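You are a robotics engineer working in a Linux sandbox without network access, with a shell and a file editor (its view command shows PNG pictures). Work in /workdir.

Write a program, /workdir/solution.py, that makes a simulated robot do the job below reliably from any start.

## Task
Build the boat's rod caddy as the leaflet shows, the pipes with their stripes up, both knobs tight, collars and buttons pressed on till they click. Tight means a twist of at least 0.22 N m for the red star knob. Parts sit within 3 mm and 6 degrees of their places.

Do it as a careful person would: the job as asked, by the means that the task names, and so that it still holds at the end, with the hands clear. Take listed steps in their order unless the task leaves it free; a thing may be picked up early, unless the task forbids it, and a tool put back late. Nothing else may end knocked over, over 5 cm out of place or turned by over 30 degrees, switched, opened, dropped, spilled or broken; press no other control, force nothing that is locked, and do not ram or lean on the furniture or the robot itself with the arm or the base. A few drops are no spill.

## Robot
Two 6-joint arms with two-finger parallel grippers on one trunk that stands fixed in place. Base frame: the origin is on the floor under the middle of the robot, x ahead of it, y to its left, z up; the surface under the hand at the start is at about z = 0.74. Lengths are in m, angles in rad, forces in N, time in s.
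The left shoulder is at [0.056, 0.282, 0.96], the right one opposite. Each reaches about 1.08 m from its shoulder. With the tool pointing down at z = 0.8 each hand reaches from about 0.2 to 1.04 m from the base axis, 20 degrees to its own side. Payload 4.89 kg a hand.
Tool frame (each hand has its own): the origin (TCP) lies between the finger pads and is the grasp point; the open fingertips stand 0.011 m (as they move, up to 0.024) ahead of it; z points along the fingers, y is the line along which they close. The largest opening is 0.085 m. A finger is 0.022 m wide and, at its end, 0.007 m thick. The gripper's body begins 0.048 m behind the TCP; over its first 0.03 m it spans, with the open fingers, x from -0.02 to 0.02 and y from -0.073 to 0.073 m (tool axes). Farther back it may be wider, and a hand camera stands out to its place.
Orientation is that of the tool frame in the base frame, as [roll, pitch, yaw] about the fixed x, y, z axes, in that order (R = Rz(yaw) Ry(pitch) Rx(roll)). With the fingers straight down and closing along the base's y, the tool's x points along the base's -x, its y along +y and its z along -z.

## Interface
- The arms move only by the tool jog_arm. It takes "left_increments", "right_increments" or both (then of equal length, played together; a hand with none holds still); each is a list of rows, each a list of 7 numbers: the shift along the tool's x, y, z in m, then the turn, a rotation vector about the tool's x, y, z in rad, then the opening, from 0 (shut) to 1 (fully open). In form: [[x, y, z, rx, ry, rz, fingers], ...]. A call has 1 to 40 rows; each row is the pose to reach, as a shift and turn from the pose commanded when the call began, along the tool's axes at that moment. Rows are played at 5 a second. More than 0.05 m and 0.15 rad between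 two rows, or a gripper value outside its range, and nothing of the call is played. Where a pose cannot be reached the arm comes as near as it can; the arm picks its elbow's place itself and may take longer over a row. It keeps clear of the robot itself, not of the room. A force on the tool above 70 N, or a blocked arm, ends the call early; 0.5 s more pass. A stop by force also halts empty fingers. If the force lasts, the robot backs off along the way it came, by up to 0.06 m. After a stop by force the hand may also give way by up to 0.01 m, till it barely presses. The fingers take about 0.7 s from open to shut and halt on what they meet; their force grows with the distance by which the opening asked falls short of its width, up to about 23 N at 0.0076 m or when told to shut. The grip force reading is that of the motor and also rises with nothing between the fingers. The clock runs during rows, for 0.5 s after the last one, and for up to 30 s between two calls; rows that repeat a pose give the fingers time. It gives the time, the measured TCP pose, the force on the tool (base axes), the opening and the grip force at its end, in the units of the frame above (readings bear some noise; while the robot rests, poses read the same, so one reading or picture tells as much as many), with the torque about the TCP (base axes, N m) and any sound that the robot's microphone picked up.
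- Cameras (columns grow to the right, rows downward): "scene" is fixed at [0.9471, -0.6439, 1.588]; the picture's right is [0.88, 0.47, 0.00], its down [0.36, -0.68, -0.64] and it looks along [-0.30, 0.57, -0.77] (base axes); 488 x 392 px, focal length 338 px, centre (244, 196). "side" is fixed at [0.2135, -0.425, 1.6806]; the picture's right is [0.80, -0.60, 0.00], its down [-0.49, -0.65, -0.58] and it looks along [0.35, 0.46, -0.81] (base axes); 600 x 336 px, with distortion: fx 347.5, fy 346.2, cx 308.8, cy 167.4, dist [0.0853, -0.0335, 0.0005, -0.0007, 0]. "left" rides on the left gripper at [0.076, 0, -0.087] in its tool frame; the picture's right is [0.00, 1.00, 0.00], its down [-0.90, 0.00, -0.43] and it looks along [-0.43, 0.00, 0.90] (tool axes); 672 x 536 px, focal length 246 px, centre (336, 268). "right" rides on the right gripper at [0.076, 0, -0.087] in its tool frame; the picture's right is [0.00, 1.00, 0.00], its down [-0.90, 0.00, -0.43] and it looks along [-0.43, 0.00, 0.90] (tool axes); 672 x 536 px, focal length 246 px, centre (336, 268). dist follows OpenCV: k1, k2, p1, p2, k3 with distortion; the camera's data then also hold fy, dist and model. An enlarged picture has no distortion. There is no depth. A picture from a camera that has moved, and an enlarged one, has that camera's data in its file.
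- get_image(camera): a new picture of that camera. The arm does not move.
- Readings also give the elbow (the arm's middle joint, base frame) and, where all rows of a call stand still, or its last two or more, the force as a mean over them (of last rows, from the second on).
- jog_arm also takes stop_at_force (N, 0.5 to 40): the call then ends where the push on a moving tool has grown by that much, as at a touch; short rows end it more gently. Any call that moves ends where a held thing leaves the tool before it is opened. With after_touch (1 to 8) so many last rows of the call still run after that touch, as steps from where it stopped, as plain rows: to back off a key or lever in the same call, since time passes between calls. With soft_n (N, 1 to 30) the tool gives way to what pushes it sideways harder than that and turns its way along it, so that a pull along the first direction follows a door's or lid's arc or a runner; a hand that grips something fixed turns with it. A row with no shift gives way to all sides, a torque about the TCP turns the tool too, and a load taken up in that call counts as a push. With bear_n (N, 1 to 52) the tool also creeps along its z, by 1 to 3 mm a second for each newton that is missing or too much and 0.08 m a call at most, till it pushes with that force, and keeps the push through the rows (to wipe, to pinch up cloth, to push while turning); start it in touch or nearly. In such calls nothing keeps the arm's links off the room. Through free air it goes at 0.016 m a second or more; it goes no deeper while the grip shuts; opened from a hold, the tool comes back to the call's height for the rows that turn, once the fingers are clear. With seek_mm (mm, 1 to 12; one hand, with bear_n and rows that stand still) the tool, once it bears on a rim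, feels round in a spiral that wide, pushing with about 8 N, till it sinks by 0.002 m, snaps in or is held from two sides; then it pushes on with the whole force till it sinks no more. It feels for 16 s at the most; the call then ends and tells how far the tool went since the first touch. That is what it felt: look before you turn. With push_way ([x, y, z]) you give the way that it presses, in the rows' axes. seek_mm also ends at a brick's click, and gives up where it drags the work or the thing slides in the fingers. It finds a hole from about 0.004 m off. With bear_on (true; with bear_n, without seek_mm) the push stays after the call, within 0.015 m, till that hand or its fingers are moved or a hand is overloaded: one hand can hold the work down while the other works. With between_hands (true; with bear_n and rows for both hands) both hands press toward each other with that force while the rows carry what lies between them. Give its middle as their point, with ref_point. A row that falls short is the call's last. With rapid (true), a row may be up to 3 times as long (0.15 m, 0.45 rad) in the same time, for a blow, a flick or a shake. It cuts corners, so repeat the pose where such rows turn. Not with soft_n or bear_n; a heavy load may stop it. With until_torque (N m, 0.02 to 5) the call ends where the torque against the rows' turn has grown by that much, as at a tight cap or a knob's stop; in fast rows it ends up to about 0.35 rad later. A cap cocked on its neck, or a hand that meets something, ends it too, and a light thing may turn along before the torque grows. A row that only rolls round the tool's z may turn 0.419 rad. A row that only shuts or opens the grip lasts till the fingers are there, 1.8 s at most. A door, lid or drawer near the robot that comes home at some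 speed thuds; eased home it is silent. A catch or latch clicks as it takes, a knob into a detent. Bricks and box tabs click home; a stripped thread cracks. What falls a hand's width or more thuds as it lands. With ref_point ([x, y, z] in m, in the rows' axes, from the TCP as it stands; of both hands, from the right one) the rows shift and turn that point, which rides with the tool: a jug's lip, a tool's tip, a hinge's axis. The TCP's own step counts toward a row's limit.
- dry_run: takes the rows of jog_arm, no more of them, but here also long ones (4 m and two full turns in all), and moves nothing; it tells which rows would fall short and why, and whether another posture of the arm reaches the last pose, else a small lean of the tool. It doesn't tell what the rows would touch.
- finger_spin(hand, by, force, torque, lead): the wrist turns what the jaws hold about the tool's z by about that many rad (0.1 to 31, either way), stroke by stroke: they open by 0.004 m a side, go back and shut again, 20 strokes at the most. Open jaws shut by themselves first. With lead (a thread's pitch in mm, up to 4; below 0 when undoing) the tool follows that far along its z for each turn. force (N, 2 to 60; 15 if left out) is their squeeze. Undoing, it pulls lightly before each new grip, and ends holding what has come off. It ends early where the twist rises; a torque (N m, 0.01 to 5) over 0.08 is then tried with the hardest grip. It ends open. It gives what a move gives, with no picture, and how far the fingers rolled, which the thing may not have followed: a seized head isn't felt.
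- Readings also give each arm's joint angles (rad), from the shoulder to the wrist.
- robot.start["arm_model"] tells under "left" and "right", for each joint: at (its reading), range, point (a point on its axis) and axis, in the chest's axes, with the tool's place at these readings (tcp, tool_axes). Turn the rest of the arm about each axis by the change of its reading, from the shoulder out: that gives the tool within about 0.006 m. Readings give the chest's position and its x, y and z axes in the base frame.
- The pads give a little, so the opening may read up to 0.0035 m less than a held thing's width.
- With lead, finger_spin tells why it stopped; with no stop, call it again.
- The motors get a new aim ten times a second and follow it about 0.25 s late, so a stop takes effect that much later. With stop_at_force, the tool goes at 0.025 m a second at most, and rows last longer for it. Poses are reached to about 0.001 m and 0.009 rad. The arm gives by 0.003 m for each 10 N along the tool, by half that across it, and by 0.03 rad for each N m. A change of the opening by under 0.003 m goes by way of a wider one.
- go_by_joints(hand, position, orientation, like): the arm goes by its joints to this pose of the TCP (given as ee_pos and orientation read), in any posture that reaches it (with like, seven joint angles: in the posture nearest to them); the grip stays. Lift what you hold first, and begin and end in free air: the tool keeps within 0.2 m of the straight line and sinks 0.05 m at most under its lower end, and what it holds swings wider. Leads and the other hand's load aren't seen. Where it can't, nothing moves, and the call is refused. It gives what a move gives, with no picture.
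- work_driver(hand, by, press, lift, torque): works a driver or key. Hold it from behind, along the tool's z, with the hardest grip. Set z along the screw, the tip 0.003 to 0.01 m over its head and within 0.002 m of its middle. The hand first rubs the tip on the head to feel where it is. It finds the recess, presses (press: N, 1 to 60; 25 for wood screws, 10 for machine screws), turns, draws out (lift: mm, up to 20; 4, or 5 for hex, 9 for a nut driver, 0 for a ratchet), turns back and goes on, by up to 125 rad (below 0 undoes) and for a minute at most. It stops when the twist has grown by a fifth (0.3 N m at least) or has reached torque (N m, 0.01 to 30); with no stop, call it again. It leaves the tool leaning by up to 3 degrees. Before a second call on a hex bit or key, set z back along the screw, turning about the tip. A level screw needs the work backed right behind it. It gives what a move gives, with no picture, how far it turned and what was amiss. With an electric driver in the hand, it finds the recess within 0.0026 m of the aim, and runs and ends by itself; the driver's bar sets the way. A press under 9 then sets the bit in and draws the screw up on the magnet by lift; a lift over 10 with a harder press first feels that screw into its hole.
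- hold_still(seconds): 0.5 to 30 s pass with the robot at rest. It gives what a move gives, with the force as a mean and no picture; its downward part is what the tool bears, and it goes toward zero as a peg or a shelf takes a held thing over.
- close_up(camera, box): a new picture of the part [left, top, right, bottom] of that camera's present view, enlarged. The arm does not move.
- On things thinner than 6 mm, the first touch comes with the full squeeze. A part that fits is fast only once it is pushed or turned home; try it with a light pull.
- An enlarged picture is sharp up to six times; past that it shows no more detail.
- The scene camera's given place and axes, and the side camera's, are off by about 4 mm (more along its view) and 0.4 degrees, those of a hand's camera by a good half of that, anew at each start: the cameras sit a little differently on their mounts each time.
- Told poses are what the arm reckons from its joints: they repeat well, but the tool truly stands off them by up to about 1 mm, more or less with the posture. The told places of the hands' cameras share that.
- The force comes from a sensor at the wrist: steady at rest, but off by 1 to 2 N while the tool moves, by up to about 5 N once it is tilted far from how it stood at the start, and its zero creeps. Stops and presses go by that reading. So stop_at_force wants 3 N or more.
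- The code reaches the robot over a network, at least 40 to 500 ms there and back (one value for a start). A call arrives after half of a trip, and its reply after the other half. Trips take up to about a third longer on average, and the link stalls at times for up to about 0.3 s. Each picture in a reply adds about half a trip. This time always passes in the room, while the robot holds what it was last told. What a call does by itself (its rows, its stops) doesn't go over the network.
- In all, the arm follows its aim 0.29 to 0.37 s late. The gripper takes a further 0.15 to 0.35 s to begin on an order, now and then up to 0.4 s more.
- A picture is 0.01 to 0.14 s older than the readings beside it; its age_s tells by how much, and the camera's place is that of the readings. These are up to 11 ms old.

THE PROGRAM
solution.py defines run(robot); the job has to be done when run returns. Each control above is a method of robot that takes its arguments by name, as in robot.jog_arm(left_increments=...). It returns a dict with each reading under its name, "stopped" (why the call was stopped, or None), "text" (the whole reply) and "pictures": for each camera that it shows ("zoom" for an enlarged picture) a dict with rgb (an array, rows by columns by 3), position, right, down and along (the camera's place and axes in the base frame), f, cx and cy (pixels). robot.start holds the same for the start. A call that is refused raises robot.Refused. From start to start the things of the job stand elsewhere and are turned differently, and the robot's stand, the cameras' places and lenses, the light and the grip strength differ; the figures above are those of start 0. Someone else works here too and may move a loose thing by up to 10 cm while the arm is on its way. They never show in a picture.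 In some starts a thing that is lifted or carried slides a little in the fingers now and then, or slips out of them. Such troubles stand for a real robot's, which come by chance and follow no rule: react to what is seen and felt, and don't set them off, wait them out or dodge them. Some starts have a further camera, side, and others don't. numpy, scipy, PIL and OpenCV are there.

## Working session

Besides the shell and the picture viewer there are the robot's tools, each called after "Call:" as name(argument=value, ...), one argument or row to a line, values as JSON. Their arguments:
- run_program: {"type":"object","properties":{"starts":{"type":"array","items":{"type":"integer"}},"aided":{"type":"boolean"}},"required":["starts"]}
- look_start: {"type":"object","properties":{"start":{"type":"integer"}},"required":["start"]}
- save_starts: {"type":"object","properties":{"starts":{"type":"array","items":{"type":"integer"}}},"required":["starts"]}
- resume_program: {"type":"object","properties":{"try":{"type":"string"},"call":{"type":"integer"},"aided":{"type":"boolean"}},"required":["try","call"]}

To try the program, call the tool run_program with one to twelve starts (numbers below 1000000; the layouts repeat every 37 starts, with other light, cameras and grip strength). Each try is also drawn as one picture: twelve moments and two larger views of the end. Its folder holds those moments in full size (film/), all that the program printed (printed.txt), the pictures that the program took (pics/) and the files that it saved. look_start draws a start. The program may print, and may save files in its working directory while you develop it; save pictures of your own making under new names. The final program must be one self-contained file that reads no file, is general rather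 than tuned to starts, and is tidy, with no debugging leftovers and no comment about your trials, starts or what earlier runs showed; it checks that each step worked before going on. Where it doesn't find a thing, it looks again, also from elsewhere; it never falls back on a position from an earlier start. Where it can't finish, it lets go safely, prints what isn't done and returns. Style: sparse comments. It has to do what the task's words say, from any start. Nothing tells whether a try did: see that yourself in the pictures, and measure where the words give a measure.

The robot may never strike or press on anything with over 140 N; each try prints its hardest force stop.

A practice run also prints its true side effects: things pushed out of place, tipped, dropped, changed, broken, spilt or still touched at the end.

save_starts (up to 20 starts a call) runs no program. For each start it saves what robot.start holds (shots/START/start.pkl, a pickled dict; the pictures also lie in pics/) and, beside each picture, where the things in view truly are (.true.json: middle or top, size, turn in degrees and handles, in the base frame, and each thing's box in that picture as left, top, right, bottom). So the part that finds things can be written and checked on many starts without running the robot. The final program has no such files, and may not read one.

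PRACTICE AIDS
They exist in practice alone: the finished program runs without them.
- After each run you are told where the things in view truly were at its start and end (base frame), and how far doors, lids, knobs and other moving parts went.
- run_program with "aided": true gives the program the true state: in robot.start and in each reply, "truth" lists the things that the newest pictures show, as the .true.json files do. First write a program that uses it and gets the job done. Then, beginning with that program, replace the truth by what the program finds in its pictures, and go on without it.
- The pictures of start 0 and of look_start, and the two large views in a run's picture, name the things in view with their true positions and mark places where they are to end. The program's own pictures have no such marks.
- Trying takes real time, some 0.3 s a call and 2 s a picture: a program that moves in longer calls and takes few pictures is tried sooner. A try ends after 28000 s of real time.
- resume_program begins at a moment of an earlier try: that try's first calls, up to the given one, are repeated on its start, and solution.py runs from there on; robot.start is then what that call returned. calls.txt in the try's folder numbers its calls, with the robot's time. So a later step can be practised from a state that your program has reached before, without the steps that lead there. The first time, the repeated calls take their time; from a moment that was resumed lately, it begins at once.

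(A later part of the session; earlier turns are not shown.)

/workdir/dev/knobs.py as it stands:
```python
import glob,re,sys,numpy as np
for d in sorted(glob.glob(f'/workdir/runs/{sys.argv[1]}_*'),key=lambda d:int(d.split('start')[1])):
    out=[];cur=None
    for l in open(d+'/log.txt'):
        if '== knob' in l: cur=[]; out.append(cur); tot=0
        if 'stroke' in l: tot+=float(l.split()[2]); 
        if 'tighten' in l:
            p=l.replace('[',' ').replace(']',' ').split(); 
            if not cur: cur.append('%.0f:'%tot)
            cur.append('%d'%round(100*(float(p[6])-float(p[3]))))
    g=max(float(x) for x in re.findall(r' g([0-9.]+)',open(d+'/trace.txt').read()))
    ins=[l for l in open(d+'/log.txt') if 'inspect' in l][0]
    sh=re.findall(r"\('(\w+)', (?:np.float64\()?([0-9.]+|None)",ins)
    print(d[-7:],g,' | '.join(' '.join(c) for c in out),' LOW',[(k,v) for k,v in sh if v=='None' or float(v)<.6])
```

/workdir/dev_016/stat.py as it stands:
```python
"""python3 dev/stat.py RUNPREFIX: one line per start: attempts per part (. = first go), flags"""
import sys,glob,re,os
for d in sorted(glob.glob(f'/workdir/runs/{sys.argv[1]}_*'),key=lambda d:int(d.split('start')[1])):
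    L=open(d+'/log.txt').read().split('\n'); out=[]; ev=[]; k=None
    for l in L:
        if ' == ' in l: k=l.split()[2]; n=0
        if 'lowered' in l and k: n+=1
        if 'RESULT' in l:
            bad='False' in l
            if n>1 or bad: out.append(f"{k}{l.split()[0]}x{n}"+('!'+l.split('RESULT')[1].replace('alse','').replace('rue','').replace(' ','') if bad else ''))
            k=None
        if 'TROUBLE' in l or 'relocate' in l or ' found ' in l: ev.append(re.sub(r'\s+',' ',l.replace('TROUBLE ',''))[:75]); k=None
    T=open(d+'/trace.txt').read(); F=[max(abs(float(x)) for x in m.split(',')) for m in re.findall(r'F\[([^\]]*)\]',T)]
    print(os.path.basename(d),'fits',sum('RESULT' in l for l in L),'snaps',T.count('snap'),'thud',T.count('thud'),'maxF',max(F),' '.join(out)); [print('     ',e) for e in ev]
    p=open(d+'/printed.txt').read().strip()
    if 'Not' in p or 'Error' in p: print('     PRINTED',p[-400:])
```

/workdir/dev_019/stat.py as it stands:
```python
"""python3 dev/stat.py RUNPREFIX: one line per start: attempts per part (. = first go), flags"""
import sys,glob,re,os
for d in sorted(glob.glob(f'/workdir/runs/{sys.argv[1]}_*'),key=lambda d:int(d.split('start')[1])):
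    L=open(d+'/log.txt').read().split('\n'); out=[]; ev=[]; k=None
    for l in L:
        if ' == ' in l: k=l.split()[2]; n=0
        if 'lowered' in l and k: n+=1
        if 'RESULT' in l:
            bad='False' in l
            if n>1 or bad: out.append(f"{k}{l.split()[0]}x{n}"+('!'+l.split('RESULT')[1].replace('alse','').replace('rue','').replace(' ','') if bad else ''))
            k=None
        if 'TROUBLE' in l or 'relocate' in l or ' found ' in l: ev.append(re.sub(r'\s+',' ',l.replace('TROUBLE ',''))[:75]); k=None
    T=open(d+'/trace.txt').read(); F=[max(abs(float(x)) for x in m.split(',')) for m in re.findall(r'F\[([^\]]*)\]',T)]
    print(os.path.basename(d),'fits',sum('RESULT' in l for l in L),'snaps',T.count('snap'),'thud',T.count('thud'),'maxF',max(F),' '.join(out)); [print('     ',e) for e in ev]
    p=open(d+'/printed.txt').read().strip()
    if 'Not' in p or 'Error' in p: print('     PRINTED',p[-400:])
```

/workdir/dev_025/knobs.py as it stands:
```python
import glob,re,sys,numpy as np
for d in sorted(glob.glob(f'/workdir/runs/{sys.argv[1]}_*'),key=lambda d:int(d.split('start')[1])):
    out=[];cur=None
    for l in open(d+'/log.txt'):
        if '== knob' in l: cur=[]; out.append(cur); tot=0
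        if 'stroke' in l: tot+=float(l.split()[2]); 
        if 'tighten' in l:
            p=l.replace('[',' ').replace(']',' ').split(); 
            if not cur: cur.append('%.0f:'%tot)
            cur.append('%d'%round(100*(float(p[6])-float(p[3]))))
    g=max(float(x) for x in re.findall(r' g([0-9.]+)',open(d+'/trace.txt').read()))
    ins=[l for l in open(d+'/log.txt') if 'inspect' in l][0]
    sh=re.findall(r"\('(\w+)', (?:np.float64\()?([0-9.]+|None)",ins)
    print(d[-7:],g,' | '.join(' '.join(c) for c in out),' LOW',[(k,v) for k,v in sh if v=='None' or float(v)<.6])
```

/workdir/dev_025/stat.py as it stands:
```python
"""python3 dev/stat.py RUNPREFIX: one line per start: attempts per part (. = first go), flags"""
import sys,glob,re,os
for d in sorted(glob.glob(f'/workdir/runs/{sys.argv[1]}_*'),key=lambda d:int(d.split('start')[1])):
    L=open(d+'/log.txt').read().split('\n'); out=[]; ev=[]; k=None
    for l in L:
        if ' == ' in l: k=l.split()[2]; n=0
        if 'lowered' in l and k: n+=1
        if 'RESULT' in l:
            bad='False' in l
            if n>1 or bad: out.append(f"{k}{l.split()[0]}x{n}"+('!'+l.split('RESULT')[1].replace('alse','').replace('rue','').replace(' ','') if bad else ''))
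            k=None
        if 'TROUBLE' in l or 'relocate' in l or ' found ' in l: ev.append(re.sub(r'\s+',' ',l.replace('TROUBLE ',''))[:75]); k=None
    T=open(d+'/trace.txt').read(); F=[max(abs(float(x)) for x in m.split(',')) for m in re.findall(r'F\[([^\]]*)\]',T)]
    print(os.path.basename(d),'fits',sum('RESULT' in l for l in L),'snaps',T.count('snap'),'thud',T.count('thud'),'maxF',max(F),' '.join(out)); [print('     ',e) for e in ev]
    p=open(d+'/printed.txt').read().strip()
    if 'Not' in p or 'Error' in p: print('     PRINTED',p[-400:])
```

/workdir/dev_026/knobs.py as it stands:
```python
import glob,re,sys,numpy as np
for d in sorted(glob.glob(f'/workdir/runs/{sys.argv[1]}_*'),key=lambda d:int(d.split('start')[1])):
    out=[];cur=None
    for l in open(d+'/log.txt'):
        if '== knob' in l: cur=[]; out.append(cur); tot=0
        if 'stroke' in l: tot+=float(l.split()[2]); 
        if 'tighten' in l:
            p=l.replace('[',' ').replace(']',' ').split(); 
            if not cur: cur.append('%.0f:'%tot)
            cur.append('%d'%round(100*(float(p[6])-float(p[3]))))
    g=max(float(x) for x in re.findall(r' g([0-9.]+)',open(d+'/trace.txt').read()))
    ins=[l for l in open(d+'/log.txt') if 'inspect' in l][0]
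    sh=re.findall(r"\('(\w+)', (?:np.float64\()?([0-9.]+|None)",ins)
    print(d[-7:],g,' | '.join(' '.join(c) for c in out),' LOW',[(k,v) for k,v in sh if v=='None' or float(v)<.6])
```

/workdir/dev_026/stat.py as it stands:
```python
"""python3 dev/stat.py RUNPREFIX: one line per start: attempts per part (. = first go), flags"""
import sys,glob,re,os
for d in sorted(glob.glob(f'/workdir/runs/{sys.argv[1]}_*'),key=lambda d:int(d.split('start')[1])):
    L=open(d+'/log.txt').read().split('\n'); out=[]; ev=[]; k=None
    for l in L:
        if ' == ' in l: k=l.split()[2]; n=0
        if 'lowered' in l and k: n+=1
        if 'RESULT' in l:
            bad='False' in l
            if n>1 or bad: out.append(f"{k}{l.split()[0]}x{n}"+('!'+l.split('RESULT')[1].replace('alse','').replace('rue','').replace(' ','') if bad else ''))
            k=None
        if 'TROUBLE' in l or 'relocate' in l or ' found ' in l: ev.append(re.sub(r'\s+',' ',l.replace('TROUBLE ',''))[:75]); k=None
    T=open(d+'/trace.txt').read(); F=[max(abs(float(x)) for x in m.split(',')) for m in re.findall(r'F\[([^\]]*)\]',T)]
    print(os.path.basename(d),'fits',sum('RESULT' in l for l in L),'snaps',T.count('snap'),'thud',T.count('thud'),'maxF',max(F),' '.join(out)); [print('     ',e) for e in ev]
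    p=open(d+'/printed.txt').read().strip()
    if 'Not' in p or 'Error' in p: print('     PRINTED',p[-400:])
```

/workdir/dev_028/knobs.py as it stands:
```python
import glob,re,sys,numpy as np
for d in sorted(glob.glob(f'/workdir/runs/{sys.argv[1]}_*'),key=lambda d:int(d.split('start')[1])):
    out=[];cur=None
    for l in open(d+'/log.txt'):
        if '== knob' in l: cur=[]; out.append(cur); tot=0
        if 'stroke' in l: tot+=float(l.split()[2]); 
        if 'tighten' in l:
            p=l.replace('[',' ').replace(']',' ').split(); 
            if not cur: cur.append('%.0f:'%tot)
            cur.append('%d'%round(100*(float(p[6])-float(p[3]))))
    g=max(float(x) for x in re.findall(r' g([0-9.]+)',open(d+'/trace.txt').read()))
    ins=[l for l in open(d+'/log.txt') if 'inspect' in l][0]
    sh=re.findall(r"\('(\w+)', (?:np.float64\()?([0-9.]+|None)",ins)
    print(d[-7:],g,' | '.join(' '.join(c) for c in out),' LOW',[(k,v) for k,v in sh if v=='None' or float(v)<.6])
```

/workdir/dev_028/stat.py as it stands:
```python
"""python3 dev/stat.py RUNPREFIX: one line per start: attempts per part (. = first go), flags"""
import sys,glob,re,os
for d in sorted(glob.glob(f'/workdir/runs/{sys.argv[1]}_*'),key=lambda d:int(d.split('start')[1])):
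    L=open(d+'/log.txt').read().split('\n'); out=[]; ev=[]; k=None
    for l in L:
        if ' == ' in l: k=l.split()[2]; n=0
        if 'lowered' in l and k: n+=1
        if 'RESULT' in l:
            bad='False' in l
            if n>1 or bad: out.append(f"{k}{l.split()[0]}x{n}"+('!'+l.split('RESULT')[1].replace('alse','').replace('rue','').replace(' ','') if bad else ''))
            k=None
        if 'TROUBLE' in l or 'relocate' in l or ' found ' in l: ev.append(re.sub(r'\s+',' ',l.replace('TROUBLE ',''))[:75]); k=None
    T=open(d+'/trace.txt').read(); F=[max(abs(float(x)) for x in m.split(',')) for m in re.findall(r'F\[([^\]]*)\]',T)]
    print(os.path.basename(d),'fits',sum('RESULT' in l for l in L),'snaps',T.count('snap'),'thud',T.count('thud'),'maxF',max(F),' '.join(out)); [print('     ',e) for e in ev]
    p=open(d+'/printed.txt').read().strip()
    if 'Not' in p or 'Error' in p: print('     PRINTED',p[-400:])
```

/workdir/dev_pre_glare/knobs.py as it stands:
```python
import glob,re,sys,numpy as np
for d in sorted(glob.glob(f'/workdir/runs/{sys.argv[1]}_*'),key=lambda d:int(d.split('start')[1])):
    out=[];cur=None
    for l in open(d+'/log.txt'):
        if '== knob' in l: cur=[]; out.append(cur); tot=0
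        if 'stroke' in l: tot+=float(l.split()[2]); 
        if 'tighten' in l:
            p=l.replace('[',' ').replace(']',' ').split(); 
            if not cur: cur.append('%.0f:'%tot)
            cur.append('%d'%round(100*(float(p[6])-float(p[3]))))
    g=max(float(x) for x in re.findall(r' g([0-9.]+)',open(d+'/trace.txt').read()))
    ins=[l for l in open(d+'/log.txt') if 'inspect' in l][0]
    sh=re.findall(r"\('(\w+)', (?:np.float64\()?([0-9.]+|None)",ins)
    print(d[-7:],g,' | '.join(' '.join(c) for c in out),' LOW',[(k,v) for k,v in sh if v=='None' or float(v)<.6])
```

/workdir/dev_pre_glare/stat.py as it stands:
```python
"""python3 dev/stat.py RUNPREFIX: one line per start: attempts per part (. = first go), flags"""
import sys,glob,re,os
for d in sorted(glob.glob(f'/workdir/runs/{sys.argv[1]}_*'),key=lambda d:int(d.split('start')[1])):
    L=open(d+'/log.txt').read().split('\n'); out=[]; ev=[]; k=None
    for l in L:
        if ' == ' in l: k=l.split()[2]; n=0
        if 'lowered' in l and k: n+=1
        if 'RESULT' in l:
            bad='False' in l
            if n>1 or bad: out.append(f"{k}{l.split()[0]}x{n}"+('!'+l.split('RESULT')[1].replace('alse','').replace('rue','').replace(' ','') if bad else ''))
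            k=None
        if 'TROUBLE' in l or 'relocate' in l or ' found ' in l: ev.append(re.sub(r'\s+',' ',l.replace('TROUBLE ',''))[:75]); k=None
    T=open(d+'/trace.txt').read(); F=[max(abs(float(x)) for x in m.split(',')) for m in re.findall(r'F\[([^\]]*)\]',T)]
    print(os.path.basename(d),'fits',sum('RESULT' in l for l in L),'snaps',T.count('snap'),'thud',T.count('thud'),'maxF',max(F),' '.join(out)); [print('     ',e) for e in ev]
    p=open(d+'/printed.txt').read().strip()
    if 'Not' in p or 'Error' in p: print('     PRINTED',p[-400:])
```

Call:
run_program(
  starts=[80,113,114,115,117,122,124,126,128,129,130,123],
)

```text
start 80: the program ran to its end; ended at 1180 s after 490 calls; force stops 0; side effects: none; picture: runs/028_start80/film.png
truly, at the start (base frame, m): blue butt cup middle [0.704, -0.194, 0.754], turned 92.0 degrees; white rod pipe middle [0.783, 0.422, 0.822], turned -93.0 degrees; blue butt cup middle [0.81, -0.239, 0.754], turned 169.0 degrees; white rod pipe middle [0.797, 0.604, 0.822], turned 165.0 degrees; blue butt cup middle [1.057, -0.087, 0.754], turned -177.0 degrees; white rod pipe middle [0.998, 0.479, 0.822], turned -168.0 degrees; black post middle [0.776, -0.171, 0.782], turned 123.0 degrees; black post middle [0.703, -0.042, 0.782], turned -76.0 degrees; holed yoke board middle [0.951, 0.154, 0.746], turned -92.0 degrees; green pliers sheath middle [0.696, -0.284, 0.78], turned -177.0 degrees; orange lure cup middle [0.948, -0.254, 0.776], turned -150.0 degrees; flared collar middle [0.699, 0.458, 0.753], turned -35.0 degrees; yellow leash button middle [0.862, 0.412, 0.749], turned 69.0 degrees; flared collar middle [0.901, 0.539, 0.753], turned 36.0 degrees; yellow leash button middle [0.965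, 0.412, 0.749], turned 12.0 degrees; flared collar middle [0.694, 0.569, 0.753], turned 73.0 degrees
truly, at the end (base frame, m): blue butt cup middle [0.82, 0.266, 0.764], turned -118.0 degrees; white rod pipe middle [0.82, 0.191, 0.837], turned -33.0 degrees; blue butt cup middle [0.82, 0.116, 0.764], turned 49.0 degrees; white rod pipe middle [0.821, 0.117, 0.837], turned -150.0 degrees; blue butt cup middle [0.82, 0.191, 0.764], turned 48.0 degrees; white rod pipe middle [0.821, 0.266, 0.837], turned 87.0 degrees; black post middle [0.82, 0.341, 0.804], turned -175.0 degrees; black post middle [0.82, -0.059, 0.804], turned -62.0 degrees; holed yoke board middle [0.82, 0.141, 0.853], turned -90.0 degrees; green pliers sheath middle [0.82, 0.061, 0.833], turned -90.0 degrees; orange lure cup middle [0.82, 0.006, 0.835], turned -75.0 degrees; flared collar middle [0.82, 0.191, 0.917], turned -124.0 degrees; yellow leash button middle [0.777, 0.229, 0.772], turned -156.0 degrees; flared collar middle [0.821, 0.117, 0.917], turned 110.0 degrees; yellow leash button middle [0.777, 0.154, 0.771], turned -78.0 degrees; flared collar middle [0.821, 0.266, 0.917], turned 118.0 degrees

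start 113: the program ran to its end; ended at 1199 s after 484 calls; force stops 0; side effects: none; picture: runs/028_start113/film.png
truly, at the start (base frame, m): blue butt cup middle [0.909, -0.195, 0.754], turned 63.0 degrees; white rod pipe middle [0.998, 0.451, 0.822], turned -56.0 degrees; blue butt cup middle [0.715, -0.065, 0.754], turned -72.0 degrees; white rod pipe middle [0.857, 0.557, 0.822], turned 123.0 degrees; blue butt cup middle [0.799, -0.238, 0.754], turned 73.0 degrees; white rod pipe middle [0.965, 0.531, 0.822], turned 93.0 degrees; black post middle [0.914, -0.113, 0.782], turned 149.0 degrees; black post middle [0.664, 0.051, 0.782], turned 87.0 degrees; holed yoke board middle [0.983, 0.144, 0.746], turned -95.0 degrees; green pliers sheath middle [0.989, -0.22, 0.78], turned -156.0 degrees; orange lure cup middle [0.829, -0.146, 0.776], turned -17.0 degrees; flared collar middle [0.72, 0.208, 0.753], turned 91.0 degrees; yellow leash button middle [0.728, 0.554, 0.749], turned -112.0 degrees; flared collar middle [0.753, 0.479, 0.753], turned 40.0 degrees; yellow leash button middle [0.87, 0.463, 0.749], turned 73.0 degrees; flared collar middle [0.7, 0.642, 0.753], turned 136.0 degrees
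truly, at the end (base frame, m): blue butt cup middle [0.821, 0.117, 0.764], turned -147.0 degrees; white rod pipe middle [0.82, 0.192, 0.837], turned -116.0 degrees; blue butt cup middle [0.821, 0.192, 0.764], turned -58.0 degrees; white rod pipe middle [0.821, 0.116, 0.837], turned 19.0 degrees; blue butt cup middle [0.821, 0.267, 0.764], turned 148.0 degrees; white rod pipe middle [0.821, 0.267, 0.837], turned 33.0 degrees; black post middle [0.821, -0.059, 0.804], turned 165.0 degrees; black post middle [0.82, 0.342, 0.804], turned 88.0 degrees; holed yoke board middle [0.821, 0.142, 0.853], turned -90.0 degrees; green pliers sheath middle [0.822, 0.061, 0.833], turned -90.0 degrees; orange lure cup middle [0.822, 0.006, 0.835], turned -1.0 degrees; flared collar middle [0.821, 0.116, 0.917], turned 166.0 degrees; yellow leash button middle [0.778, 0.229, 0.771], turned 158.0 degrees; flared collar middle [0.82, 0.192, 0.917], turned -51.0 degrees; yellow leash button middle [0.778, 0.154, 0.771], turned -17.0 degrees; flared collar middle [0.821, 0.267, 0.917], turned -180.0 degrees

start 114: the program ran to its end; ended at 1098 s after 463 calls; force stops 0; side effects: none; picture: runs/028_start114/film.png
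truly, at the start (base frame, m): blue butt cup middle [0.793, -0.243, 0.754], turned 3.0 degrees; white rod pipe middle [0.815, 0.617, 0.822], turned -176.0 degrees; blue butt cup middle [0.835, -0.077, 0.754], turned -66.0 degrees; white rod pipe middle [0.72, 0.58, 0.822], turned 160.0 degrees; blue butt cup middle [0.664, -0.302, 0.754], turned 14.0 degrees; white rod pipe middle [0.648, 0.664, 0.822], turned 70.0 degrees; black post middle [0.607, 0.03, 0.782], turned 51.0 degrees; black post middle [0.895, -0.15, 0.782], turned -81.0 degrees; holed yoke board middle [0.852, 0.202, 0.746], turned -91.0 degrees; green pliers sheath middle [0.601, -0.033, 0.78], turned -4.0 degrees; orange lure cup middle [0.744, -0.129, 0.776], turned -39.0 degrees; flared collar middle [0.7, 0.477, 0.753], turned -7.0 degrees; yellow leash button middle [0.591, 0.376, 0.749], turned 156.0 degrees; flared collar middle [0.801, 0.501, 0.753], turned -42.0 degrees; yellow leash button middle [0.624, 0.473, 0.749], turned 42.0 degrees; flared collar middle [0.637, 0.569, 0.753], turned -48.0 degrees
truly, at the end (base frame, m): blue butt cup middle [0.719, 0.167, 0.764], turned 17.0 degrees; white rod pipe middle [0.719, 0.317, 0.837], turned 64.0 degrees; blue butt cup middle [0.719, 0.242, 0.764], turned -66.0 degrees; white rod pipe middle [0.719, 0.242, 0.837], turned 99.0 degrees; blue butt cup middle [0.719, 0.317, 0.764], turned 118.0 degrees; white rod pipe middle [0.719, 0.167, 0.837], turned -51.0 degrees; black post middle [0.72, 0.391, 0.804], turned 140.0 degrees; black post middle [0.718, -0.009, 0.804], turned -66.0 degrees; holed yoke board middle [0.719, 0.192, 0.853], turned -90.0 degrees; green pliers sheath middle [0.719, 0.112, 0.833], turned -90.0 degrees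; orange lure cup middle [0.719, 0.057, 0.835], turned 20.0 degrees; flared collar middle [0.719, 0.242, 0.917], turned -7.0 degrees; yellow leash button middle [0.677, 0.279, 0.771], turned 140.0 degrees; flared collar middle [0.719, 0.317, 0.917], turned -13.0 degrees; yellow leash button middle [0.676, 0.204, 0.772], turned 42.0 degrees; flared collar middle [0.719, 0.167, 0.917], turned 130.0 degrees

start 115: the program ran to its end; ended at 1165 s after 454 calls; force stops 0; side effects: none; picture: runs/028_start115/film.png
truly, at the start (base frame, m): blue butt cup middle [0.703, -0.167, 0.754], turned 32.0 degrees; white rod pipe middle [0.632, 0.56, 0.822], turned 15.0 degrees; blue butt cup middle [0.601, -0.189, 0.754], turned 24.0 degrees; white rod pipe middle [0.716, 0.508, 0.822], turned -74.0 degrees; blue butt cup middle [0.634, -0.315, 0.754], turned -124.0 degrees; white rod pipe middle [0.911, 0.391, 0.822], turned 176.0 degrees; black post middle [0.599, 0.035, 0.782], turned 1.0 degrees; black post middle [0.561, -0.047, 0.782], turned -51.0 degrees; holed yoke board middle [0.837, 0.142, 0.746], turned -90.0 degrees; green pliers sheath middle [0.734, -0.25, 0.78], turned 176.0 degrees; orange lure cup middle [0.818, -0.322, 0.776], turned 103.0 degrees; flared collar middle [0.59, 0.367, 0.753], turned -88.0 degrees; yellow leash button middle [0.856, 0.406, 0.749], turned -113.0 degrees; flared collar middle [0.566, 0.456, 0.753], turned -119.0 degrees; yellow leash button middle [0.656, 0.449, 0.749], turned 170.0 degrees; flared collar middle [0.92, 0.537, 0.753], turned -126.0 degrees
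truly, at the end (base frame, m): blue butt cup middle [0.719, 0.266, 0.764], turned 135.0 degrees; white rod pipe middle [0.719, 0.191, 0.837], turned -15.0 degrees; blue butt cup middle [0.719, 0.116, 0.764], turned 54.0 degrees; white rod pipe middle [0.719, 0.116, 0.837], turned -179.0 degrees; blue butt cup middle [0.719, 0.191, 0.764], turned -20.0 degrees; white rod pipe middle [0.72, 0.266, 0.837], turned 70.0 degrees; black post middle [0.72, 0.342, 0.804], turned 47.0 degrees; black post middle [0.717, -0.059, 0.804], turned -81.0 degrees; holed yoke board middle [0.719, 0.141, 0.853], turned -90.0 degrees; green pliers sheath middle [0.718, 0.061, 0.833], turned -91.0 degrees; orange lure cup middle [0.718, 0.006, 0.835], turned -151.0 degrees; flared collar middle [0.719, 0.191, 0.917], turned -180.0 degrees; yellow leash button middle [0.676, 0.154, 0.771], turned -83.0 degrees; flared collar middle [0.719, 0.116, 0.917], turned 60.0 degrees; yellow leash button middle [0.676, 0.229, 0.771], turned 80.0 degrees; flared collar middle [0.72, 0.266, 0.917], turned 159.0 degrees

start 117: the program ran to its end; ended at 1149 s after 482 calls; force stops 0; side effects: none; picture: runs/028_start117/film.png
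truly, at the start (base frame, m): blue butt cup middle [0.704, -0.194, 0.754], turned 92.0 degrees; white rod pipe middle [0.783, 0.422, 0.822], turned -93.0 degrees; blue butt cup middle [0.81, -0.239, 0.754], turned 169.0 degrees; white rod pipe middle [0.797, 0.604, 0.822], turned 165.0 degrees; blue butt cup middle [1.057, -0.087, 0.754], turned -177.0 degrees; white rod pipe middle [0.998, 0.479, 0.822], turned -168.0 degrees; black post middle [0.776, -0.171, 0.782], turned 123.0 degrees; black post middle [0.703, -0.042, 0.782], turned -76.0 degrees; holed yoke board middle [0.951, 0.154, 0.746], turned -92.0 degrees; green pliers sheath middle [0.696, -0.284, 0.78], turned -177.0 degrees; orange lure cup middle [0.948, -0.254, 0.776], turned -150.0 degrees; flared collar middle [0.699, 0.458, 0.753], turned -35.0 degrees; yellow leash button middle [0.862, 0.412, 0.749], turned 69.0 degrees; flared collar middle [0.901, 0.539, 0.753], turned 36.0 degrees; yellow leash button middle [0.965, 0.412, 0.749], turned 12.0 degrees; flared collar middle [0.694, 0.569, 0.753], turned 73.0 degrees
truly, at the end (base frame, m): blue butt cup middle [0.821, 0.267, 0.764], turned -120.0 degrees; white rod pipe middle [0.82, 0.267, 0.837], turned -79.0 degrees; blue butt cup middle [0.821, 0.116, 0.764], turned 49.0 degrees; white rod pipe middle [0.821, 0.116, 0.837], turned -150.0 degrees; blue butt cup middle [0.821, 0.191, 0.764], turned 48.0 degrees; white rod pipe middle [0.821, 0.191, 0.837], turned 178.0 degrees; black post middle [0.821, -0.059, 0.804], turned 139.0 degrees; black post middle [0.821, 0.341, 0.804], turned 29.0 degrees; holed yoke board middle [0.821, 0.141, 0.853], turned -90.0 degrees; green pliers sheath middle [0.821, 0.061, 0.833], turned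 -90.0 degrees; orange lure cup middle [0.82, 0.006, 0.835], turned -75.0 degrees; flared collar middle [0.821, 0.191, 0.917], turned -123.0 degrees; yellow leash button middle [0.778, 0.229, 0.772], turned -155.0 degrees; flared collar middle [0.821, 0.116, 0.917], turned 110.0 degrees; yellow leash button middle [0.778, 0.154, 0.771], turned -78.0 degrees; flared collar middle [0.82, 0.267, 0.917], turned 118.0 degrees

start 122: the program ran to its end; ended at 1284 s after 527 calls; force stops 0; side effects: none; picture: runs/028_start122/film.png
truly, at the start (base frame, m): blue butt cup middle [0.86, -0.112, 0.754], turned 29.0 degrees; white rod pipe middle [0.918, 0.586, 0.822], turned -53.0 degrees; blue butt cup middle [0.71, -0.242, 0.754], turned 37.0 degrees; white rod pipe middle [0.734, 0.66, 0.822], turned 133.0 degrees; blue butt cup middle [0.814, -0.287, 0.754], turned -17.0 degrees; white rod pipe middle [0.885, 0.49, 0.822], turned -17.0 degrees; black post middle [1.005, 0.051, 0.782], turned 64.0 degrees; black post middle [0.998, -0.058, 0.782], turned -58.0 degrees; holed yoke board middle [0.937, 0.192, 0.746], turned -90.0 degrees; green pliers sheath middle [0.819, -0.199, 0.78], turned 42.0 degrees; orange lure cup middle [0.715, -0.045, 0.776], turned -1.0 degrees; flared collar middle [0.706, 0.41, 0.753], turned 84.0 degrees; yellow leash button middle [0.674, 0.346, 0.749], turned -15.0 degrees; flared collar middle [1.032, 0.426, 0.753], turned 21.0 degrees; yellow leash button middle [0.674, 0.176, 0.749], turned 12.0 degrees; flared collar middle [0.734, 0.507, 0.753], turned -79.0 degrees
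truly, at the end (base frame, m): blue butt cup middle [0.818, 0.317, 0.764], turned -52.0 degrees; white rod pipe middle [0.82, 0.242, 0.837], turned 7.0 degrees; blue butt cup middle [0.819, 0.242, 0.764], turned 68.0 degrees; white rod pipe middle [0.819, 0.167, 0.837], turned 13.0 degrees; blue butt cup middle [0.819, 0.167, 0.764], turned -2.0 degrees; white rod pipe middle [0.818, 0.317, 0.837], turned 29.0 degrees; black post middle [0.818, 0.392, 0.804], turned 80.0 degrees; black post middle [0.821, -0.008, 0.804], turned -57.0 degrees; holed yoke board middle [0.819, 0.192, 0.853], turned -90.0 degrees; green pliers sheath middle [0.82, 0.112, 0.833], turned 90.0 degrees; orange lure cup middle [0.82, 0.058, 0.835], turned -75.0 degrees; flared collar middle [0.819, 0.166, 0.917], turned 157.0 degrees; yellow leash button middle [0.776, 0.279, 0.771], turned 46.0 degrees; flared collar middle [0.82, 0.242, 0.917], turned -24.0 degrees; yellow leash button middle [0.777, 0.129, 0.771], turned 28.0 degrees; flared collar middle [0.818, 0.317, 0.917], turned -48.0 degrees

start 124: the program ran to its end; ended at 1224 s after 455 calls; force stops 0; side effects: none; picture: runs/028_start124/film.png
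truly, at the start (base frame, m): blue butt cup middle [0.603, -0.147, 0.754], turned -159.0 degrees; white rod pipe middle [0.944, 0.586, 0.822], turned 105.0 degrees; blue butt cup middle [0.706, -0.212, 0.754], turned 178.0 degrees; white rod pipe middle [0.812, 0.513, 0.822], turned -83.0 degrees; blue butt cup middle [0.958, -0.184, 0.754], turned 161.0 degrees; white rod pipe middle [0.724, 0.531, 0.822], turned -4.0 degrees; black post middle [0.611, 0.123, 0.782], turned -160.0 degrees; black post middle [0.846, -0.008, 0.782], turned 119.0 degrees; holed yoke board middle [0.839, 0.247, 0.746], turned -92.0 degrees; green pliers sheath middle [0.629, -0.213, 0.78], turned -98.0 degrees; orange lure cup middle [0.777, -0.095, 0.776], turned -112.0 degrees; flared collar middle [0.596, 0.624, 0.753], turned -130.0 degrees; yellow leash button middle [0.831, 0.592, 0.749], turned 10.0 degrees; flared collar middle [0.585, 0.537, 0.753], turned -95.0 degrees; yellow leash button middle [0.586, 0.299, 0.749], turned -172.0 degrees; flared collar middle [0.717, 0.712, 0.753], turned 71.0 degrees
truly, at the end (base frame, m): blue butt cup middle [0.72, 0.366, 0.764], turned -39.0 degrees; white rod pipe middle [0.72, 0.292, 0.837], turned 119.0 degrees; blue butt cup middle [0.72, 0.292, 0.764], turned -77.0 degrees; white rod pipe middle [0.72, 0.366, 0.837], turned -23.0 degrees; blue butt cup middle [0.719, 0.216, 0.764], turned -124.0 degrees; white rod pipe middle [0.719, 0.216, 0.837], turned -154.0 degrees; black post middle [0.72, 0.441, 0.804], turned -115.0 degrees; black post middle [0.719, 0.041, 0.804], turned 104.0 degrees; holed yoke board middle [0.719, 0.241, 0.853], turned -90.0 degrees; green pliers sheath middle [0.718, 0.162, 0.833], turned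 -90.0 degrees; orange lure cup middle [0.719, 0.106, 0.835], turned -37.0 degrees; flared collar middle [0.72, 0.366, 0.917], turned -144.0 degrees; yellow leash button middle [0.676, 0.254, 0.771], turned 69.0 degrees; flared collar middle [0.72, 0.292, 0.917], turned -51.0 degrees; yellow leash button middle [0.676, 0.179, 0.771], turned -173.0 degrees; flared collar middle [0.719, 0.216, 0.917], turned -64.0 degrees

start 126: the program ran to its end; ended at 1119 s after 450 calls; force stops 0; side effects: none; picture: runs/028_start126/film.png
truly, at the start (base frame, m): blue butt cup middle [0.693, 0.051, 0.754], turned 140.0 degrees; white rod pipe middle [0.724, 0.531, 0.822], turned -10.0 degrees; blue butt cup middle [0.93, -0.26, 0.754], turned -6.0 degrees; white rod pipe middle [0.709, 0.609, 0.822], turned 101.0 degrees; blue butt cup middle [0.728, -0.217, 0.754], turned 45.0 degrees; white rod pipe middle [0.999, 0.548, 0.822], turned -50.0 degrees; black post middle [0.706, -0.147, 0.782], turned -6.0 degrees; black post middle [0.891, -0.179, 0.782], turned -6.0 degrees; holed yoke board middle [0.939, 0.153, 0.746], turned -87.0 degrees; green pliers sheath middle [0.826, -0.152, 0.78], turned -165.0 degrees; orange lure cup middle [0.739, -0.337, 0.776], turned 50.0 degrees; flared collar middle [0.686, 0.34, 0.753], turned -78.0 degrees; yellow leash button middle [0.778, 0.473, 0.749], turned -65.0 degrees; flared collar middle [0.925, 0.485, 0.753], turned 0.0 degrees; yellow leash button middle [1.008, 0.057, 0.749], turned 86.0 degrees; flared collar middle [0.843, 0.453, 0.753], turned -122.0 degrees
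truly, at the end (base frame, m): blue butt cup middle [0.817, 0.266, 0.764], turned -175.0 degrees; white rod pipe middle [0.817, 0.191, 0.837], turned -85.0 degrees; blue butt cup middle [0.817, 0.116, 0.764], turned 9.0 degrees; white rod pipe middle [0.817, 0.116, 0.837], turned -20.0 degrees; blue butt cup middle [0.817, 0.191, 0.764], turned -164.0 degrees; white rod pipe middle [0.818, 0.266, 0.837], turned -155.0 degrees; black post middle [0.816, 0.341, 0.804], turned 40.0 degrees; black post middle [0.818, -0.059, 0.804], turned 24.0 degrees; holed yoke board middle [0.817, 0.141, 0.853], turned -90.0 degrees; green pliers sheath middle [0.818, 0.061, 0.833], turned 90.0 degrees; orange lure cup middle [0.818, 0.007, 0.835], turned 155.0 degrees; flared collar middle [0.817, 0.116, 0.917], turned -168.0 degrees; yellow leash button middle [0.774, 0.229, 0.772], turned 116.0 degrees; flared collar middle [0.817, 0.191, 0.917], turned -90.0 degrees; yellow leash button middle [0.774, 0.154, 0.771], turned 70.0 degrees; flared collar middle [0.818, 0.266, 0.917], turned -77.0 degrees

start 128: the program ran to its end; ended at 1209 s after 487 calls; force stops 0; side effects: none; picture: runs/028_start128/film.png
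truly, at the start (base frame, m): blue butt cup middle [0.605, 0.039, 0.754], turned -77.0 degrees; white rod pipe middle [0.902, 0.663, 0.822], turned 145.0 degrees; blue butt cup middle [0.657, -0.145, 0.754], turned 17.0 degrees; white rod pipe middle [0.604, 0.654, 0.822], turned 83.0 degrees; blue butt cup middle [0.585, -0.245, 0.754], turned 81.0 degrees; white rod pipe middle [0.591, 0.551, 0.822], turned 59.0 degrees; black post middle [0.782, -0.117, 0.782], turned -132.0 degrees; black post middle [0.658, -0.05, 0.782], turned 31.0 degrees; holed yoke board middle [0.855, 0.23, 0.746], turned -87.0 degrees; green pliers sheath middle [0.553, -0.063, 0.78], turned -9.0 degrees; orange lure cup middle [0.735, -0.184, 0.776], turned -104.0 degrees; flared collar middle [0.786, 0.569, 0.753], turned -62.0 degrees; yellow leash button middle [0.599, 0.326, 0.749], turned -170.0 degrees; flared collar middle [0.684, 0.567, 0.753], turned 117.0 degrees; yellow leash button middle [0.618, 0.159, 0.749], turned -149.0 degrees; flared collar middle [0.776, 0.665, 0.753], turned -104.0 degrees
truly, at the end (base frame, m): blue butt cup middle [0.718, 0.365, 0.764], turned -2.0 degrees; white rod pipe middle [0.719, 0.215, 0.837], turned -155.0 degrees; blue butt cup middle [0.718, 0.215, 0.764], turned 46.0 degrees; white rod pipe middle [0.719, 0.365, 0.837], turned 143.0 degrees; blue butt cup middle [0.719, 0.29, 0.764], turned -159.0 degrees; white rod pipe middle [0.719, 0.29, 0.838], turned 28.0 degrees; black post middle [0.718, 0.441, 0.804], turned -28.0 degrees; black post middle [0.718, 0.04, 0.804], turned 60.0 degrees; holed yoke board middle [0.718, 0.24, 0.853], turned -90.0 degrees; green pliers sheath middle [0.718, 0.16, 0.833], turned -90.0 degrees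; orange lure cup middle [0.718, 0.105, 0.835], turned -29.0 degrees; flared collar middle [0.719, 0.365, 0.917], turned 13.0 degrees; yellow leash button middle [0.675, 0.328, 0.772], turned 175.0 degrees; flared collar middle [0.719, 0.29, 0.918], turned 161.0 degrees; yellow leash button middle [0.675, 0.253, 0.771], turned -134.0 degrees; flared collar middle [0.719, 0.215, 0.917], turned 91.0 degrees

start 129: the program ran to its end; ended at 1164 s after 474 calls; force stops 0; side effects: none; picture: runs/028_start129/film.png
truly, at the start (base frame, m): blue butt cup middle [0.654, -0.184, 0.754], turned -107.0 degrees; white rod pipe middle [0.623, 0.147, 0.822], turned 22.0 degrees; blue butt cup middle [0.88, -0.202, 0.754], turned -166.0 degrees; white rod pipe middle [0.713, 0.388, 0.822], turned -149.0 degrees; blue butt cup middle [0.771, -0.219, 0.754], turned 33.0 degrees; white rod pipe middle [0.972, 0.113, 0.822], turned -86.0 degrees; black post middle [0.799, -0.322, 0.782], turned -97.0 degrees; black post middle [0.665, -0.281, 0.782], turned 55.0 degrees; holed yoke board middle [0.887, 0.092, 0.746], turned -90.0 degrees; green pliers sheath middle [0.72, -0.347, 0.78], turned -58.0 degrees; orange lure cup middle [0.927, -0.283, 0.776], turned -50.0 degrees; flared collar middle [0.694, 0.531, 0.753], turned 166.0 degrees; yellow leash button middle [0.677, 0.012, 0.749], turned 79.0 degrees; flared collar middle [0.859, 0.483, 0.753], turned 97.0 degrees; yellow leash button middle [0.802, 0.36, 0.749], turned -66.0 degrees; flared collar middle [0.972, 0.332, 0.753], turned 89.0 degrees
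truly, at the end (base frame, m): blue butt cup middle [0.77, 0.142, 0.764], turned -137.0 degrees; white rod pipe middle [0.77, 0.068, 0.837], turned 82.0 degrees; blue butt cup middle [0.77, 0.067, 0.764], turned -16.0 degrees; white rod pipe middle [0.771, 0.217, 0.837], turned 135.0 degrees; blue butt cup middle [0.771, 0.217, 0.764], turned 138.0 degrees; white rod pipe middle [0.77, 0.142, 0.837], turned -146.0 degrees; black post middle [0.769, -0.108, 0.804], turned -142.0 degrees; black post middle [0.772, 0.292, 0.804], turned 144.0 degrees; holed yoke board middle [0.77, 0.092, 0.853], turned -91.0 degrees; green pliers sheath middle [0.769, 0.012, 0.833], turned 89.0 degrees; orange lure cup middle [0.769, -0.043, 0.835], turned 25.0 degrees; flared collar middle [0.77, 0.068, 0.917], turned 76.0 degrees; yellow leash button middle [0.727, 0.03, 0.771], turned 78.0 degrees; flared collar middle [0.771, 0.217, 0.917], turned 21.0 degrees; yellow leash button middle [0.728, 0.18, 0.771], turned 144.0 degrees; flared collar middle [0.77, 0.142, 0.917], turned 44.0 degrees

start 130: the program ran to its end; ended at 1125 s after 451 calls; force stops 0; side effects: none; picture: runs/028_start130/film.png
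truly, at the start (base frame, m): blue butt cup middle [0.611, -0.01, 0.754], turned -70.0 degrees; white rod pipe middle [0.605, 0.339, 0.822], turned 76.0 degrees; blue butt cup middle [0.667, -0.143, 0.754], turned 139.0 degrees; white rod pipe middle [0.909, 0.499, 0.822], turned -87.0 degrees; blue butt cup middle [0.579, -0.162, 0.754], turned 87.0 degrees; white rod pipe middle [0.594, 0.418, 0.822], turned 4.0 degrees; black post middle [0.812, -0.002, 0.782], turned -17.0 degrees; black post middle [0.8, -0.159, 0.782], turned 78.0 degrees; holed yoke board middle [0.829, 0.256, 0.746], turned -90.0 degrees; green pliers sheath middle [0.8, -0.218, 0.78], turned 33.0 degrees; orange lure cup middle [0.71, -0.263, 0.776], turned -148.0 degrees; flared collar middle [0.842, 0.641, 0.753], turned -1.0 degrees; yellow leash button middle [0.546, -0.03, 0.749], turned 111.0 degrees; flared collar middle [0.67, 0.497, 0.753], turned 28.0 degrees; yellow leash button middle [0.589, 0.234, 0.749], turned 147.0 degrees; flared collar middle [0.726, 0.652, 0.753], turned 72.0 degrees
truly, at the end (base frame, m): blue butt cup middle [0.72, 0.242, 0.764], turned -144.0 degrees; white rod pipe middle [0.72, 0.167, 0.837], turned 91.0 degrees; blue butt cup middle [0.72, 0.317, 0.764], turned -161.0 degrees; white rod pipe middle [0.72, 0.242, 0.837], turned 94.0 degrees; blue butt cup middle [0.719, 0.167, 0.764], turned -159.0 degrees; white rod pipe middle [0.72, 0.317, 0.837], turned 79.0 degrees; black post middle [0.72, -0.008, 0.804], turned 43.0 degrees; black post middle [0.72, 0.392, 0.804], turned -14.0 degrees; holed yoke board middle [0.719, 0.192, 0.853], turned -90.0 degrees; green pliers sheath middle [0.72, 0.111, 0.833], turned 90.0 degrees; orange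 lure cup middle [0.719, 0.056, 0.835], turned -73.0 degrees; flared collar middle [0.72, 0.242, 0.917], turned -136.0 degrees; yellow leash button middle [0.677, 0.129, 0.771], turned 157.0 degrees; flared collar middle [0.72, 0.317, 0.917], turned 58.0 degrees; yellow leash button middle [0.677, 0.279, 0.771], turned -153.0 degrees; flared collar middle [0.72, 0.167, 0.917], turned -18.0 degrees

start 123: the program ran to its end; ended at 1374 s after 494 calls; force stops 0; side effects: none; picture: runs/028_start123/film.png
truly, at the start (base frame, m): blue butt cup middle [0.883, -0.052, 0.754], turned 70.0 degrees; white rod pipe middle [0.606, 0.262, 0.822], turned 1.0 degrees; blue butt cup middle [0.646, -0.084, 0.754], turned 108.0 degrees; white rod pipe middle [0.559, 0.492, 0.822], turned 3.0 degrees; blue butt cup middle [0.898, -0.244, 0.754], turned 88.0 degrees; white rod pipe middle [0.961, 0.482, 0.822], turned 72.0 degrees; black post middle [0.644, -0.225, 0.782], turned -70.0 degrees; black post middle [0.907, 0.18, 0.782], turned 131.0 degrees; holed yoke board middle [0.832, 0.216, 0.746], turned -90.0 degrees; green pliers sheath middle [0.563, -0.014, 0.78], turned -157.0 degrees; orange lure cup middle [0.591, 0.166, 0.776], turned -164.0 degrees; flared collar middle [0.562, 0.368, 0.753], turned -91.0 degrees; yellow leash button middle [0.913, 0.369, 0.749], turned 33.0 degrees; flared collar middle [0.662, 0.47, 0.753], turned -74.0 degrees; yellow leash button middle [0.668, 0.562, 0.749], turned -111.0 degrees; flared collar middle [0.592, 0.609, 0.753], turned -114.0 degrees
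truly, at the end (base frame, m): blue butt cup middle [0.719, 0.242, 0.764], turned 174.0 degrees; white rod pipe middle [0.719, 0.167, 0.837], turned -75.0 degrees; blue butt cup middle [0.72, 0.317, 0.764], turned -121.0 degrees; white rod pipe middle [0.719, 0.317, 0.837], turned 66.0 degrees; blue butt cup middle [0.719, 0.167, 0.764], turned 72.0 degrees; white rod pipe middle [0.72, 0.242, 0.837], turned -124.0 degrees; black post middle [0.718, -0.008, 0.804], turned -49.0 degrees; black post middle [0.72, 0.392, 0.804], turned 175.0 degrees; holed yoke board middle [0.719, 0.193, 0.853], turned -90.0 degrees; green pliers sheath middle [0.719, 0.112, 0.833], turned -90.0 degrees; orange lure cup middle [0.719, 0.058, 0.835], turned -104.0 degrees; flared collar middle [0.72, 0.242, 0.917], turned 180.0 degrees; yellow leash button middle [0.676, 0.13, 0.771], turned 3.0 degrees; flared collar middle [0.719, 0.317, 0.917], turned -119.0 degrees; yellow leash button middle [0.677, 0.28, 0.772], turned -37.0 degrees; flared collar middle [0.719, 0.167, 0.917], turned 111.0 degrees
```

```bash
cd /workdir && python3 dev/stat.py 028; cat /tmp/s0.txt
```

```text
028_start80 fits 19 snaps 6 thud 0 maxF 26.0 
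      #125 relocate cup 1.0 1.0 [ 1.05 -0.09] [0.71 0.18] right 3.3581
      #278 relocate knob 1.0 1.0 [ 0.93 -0.12] [ 0.74 -0.14] right 0.9867
028_start113 fits 19 snaps 6 thud 0 maxF 20.9 
      #122 moved
      #135 moved
028_start114 fits 19 snaps 6 thud 0 maxF 17.2 
028_start115 fits 19 snaps 6 thud 0 maxF 24.7 
028_start117 fits 19 snaps 6 thud 0 maxF 19.2 
      #120 relocate cup 1.0 1.0 [ 1.05 -0.09] [0.71 0.18] right 3.4007
      #270 relocate knob 1.0 1.0 [ 0.93 -0.12] [ 0.74 -0.14] right 0.9843
028_start122 fits 19 snaps 6 thud 0 maxF 26.1 sheath#409x2
      #67 moved
      #141 the cup left the fingers
      #184 relocate post 1.0 1.0 [1. 0.05] [0.71 0.37] left 1.9904
      #311 the knob left the fingers
028_start123 fits 19 snaps 6 thud 0 maxF 22.8 
      #87 moved
      #195 the yoke left the fingers
028_start124 fits 19 snaps 6 thud 0 maxF 7.2 pipe#388x2
028_start126 fits 19 snaps 6 thud 0 maxF 15.0 
028_start128 fits 19 snaps 6 thud 0 maxF 7.4 
      #103 moved
      #116 moved
      #145 moved
028_start129 fits 19 snaps 6 thud 0 maxF 26.4 
      #254 relocate knob 1.0 1.0 [0.67 0.21] [ 0.74 -0.2 ] left 3.0937
028_start130 fits 19 snaps 6 thud 0 maxF 24.3 
242 FAIL the button can not be reached base [0.82 0.04] [[1.046, -0.031]] ['!the button can not be reached'] ['pipe', 'pipe'] 50s
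260 ok [] ['collar', 'knob', 'knob', 'lure', 'knob'] 27s
```

```bash
cd /workdir && python3 dev/knobs.py 028 | cut -c1-170; python3 dev/knobs.py 026 | cut -c1-100; cat /tmp/s0.txt
```

```text
start80 40.4 38: 17 17 20 27 42 | 38: 21 34  LOW [('cup', 'None'), ('cup', 'None'), ('cup', 'None')]
tart113 27.7 38: 15 18 22 17 18 28 34 | 38: 21 17 22 32 39  LOW [('cup', 'None'), ('cup', 'None'), ('cup', 'None')]
tart114 21.5 38: 18 13 14 25 32 39 | 38: 6 9 14 21 23 18 6 26 33  LOW [('cup', 'None'), ('cup', 'None'), ('cup', 'None')]
tart115 26.4 38: 18 25 20 10 32 43 | 38: 15 20 15 25 33  LOW [('cup', 'None'), ('cup', 'None'), ('cup', 'None')]
tart117 23.5 39: 21 29 38 | 38: 19 20 10 26 34  LOW [('cup', 'None'), ('cup', 'None'), ('cup', 'None')]
tart122 42.6 38: 12 18 23 27 39 |  | 38: 1 12 7 17 26 35  LOW [('cup', 'None'), ('cup', 'None'), ('cup', 'None')]
tart123 24.5 38: 12 18 21 32 37 | 38: 7 10 15 18 24 27 21 13 37  LOW [('cup', 'None'), ('cup', 'None'), ('cup', 'None')]
tart124 31.5 38: 30 33 | 38: 14 17 11 23 36  LOW [('cup', 'None'), ('cup', 'None'), ('cup', 'None')]
tart126 25.5 38: 21 22 19 29 39 | 38: 18 24 32 45  LOW [('cup', 'None'), ('cup', 'None'), ('cup', 'None')]
tart128 40.5 38: 24 35 | 38: 12 18 23 33  LOW [('cup', 'None'), ('cup', 'None'), ('cup', 'None')]
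tart129 40.4 38: 9 13 18 26 34 | 38: 8 12 17 21 28 31 18 33  LOW [('cup', 'None'), ('cup', 'None'), ('cup', 'None')]
tart130 29.7 38: 9 12 12 19 20 24 37 | 38: 13 10 23 24 31 38  LOW [('cup', 'None'), ('cup', 'None'), ('cup', 'None')]
start79 36.7  | 38: 27 27 37 | 38: 13 19 25 33  LOW [('cup', 'None'), ('cup', 'None'), ('cup', 'None
start80 40.4   LOW []
start81 28.9 38: 15 18 19 34 | 38: 12 16 17 23 29 32 39  LOW [('cup', 'None'), ('cup', 'None'), ('cu
start82 23.6 39: 25 25 35 | 38: 19 7 19 26 35  LOW [('cup', 'None'), ('cup', 'None'), ('cup', 'None'
start83 30.5 38: 19 32 33 | 38: 13 15 20 26 33  LOW [('cup', 'None'), ('cup', 'None'), ('cup', 'None
start84 29.4 38: 24 18 28 35 | 38: 16 21 27 38  LOW [('cup', 'None'), ('cup', 'None'), ('cup', 'None
start85 36.6  | 38: 17 24 28 40 | 38: 2 -1 16 12 27 9 21 38  LOW [('cup', 'None'), ('cup', 'None'), 
start86 44.9 39: 25 30 26 38 |  | 38: 10 6 17 20 24 41  LOW [('cup', 'None'), ('cup', 'None'), ('cup
start88 40.4 38: 13 17 22 25 27 44 | 38: 12 13 14 23 31 37  LOW [('cup', 'None'), ('cup', 'None'), (
start90 43.5 38: 8 11 16 22 19 38 | 38: 7 10 15 20 19 25 31 42  LOW [('cup', 'None'), ('cup', 'None'
tart111 36.6 38: 18 28 37 | 38: 14 26 39  LOW [('cup', 'None'), ('cup', 'None'), ('cup', 'None')]
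tart112 40.5 38: 31 23 41 | 38: 10 16 18 22 34  LOW [('cup', 'None'), ('cup', 'None'), ('cup', 'None
242 FAIL the button can not be reached base [0.82 0.04] [[1.046, -0.031]] ['!the button can not be reached'] ['pipe', 'pipe'] 50s
260 ok [] ['collar', 'knob', 'knob', 'lure', 'knob'] 27s
```

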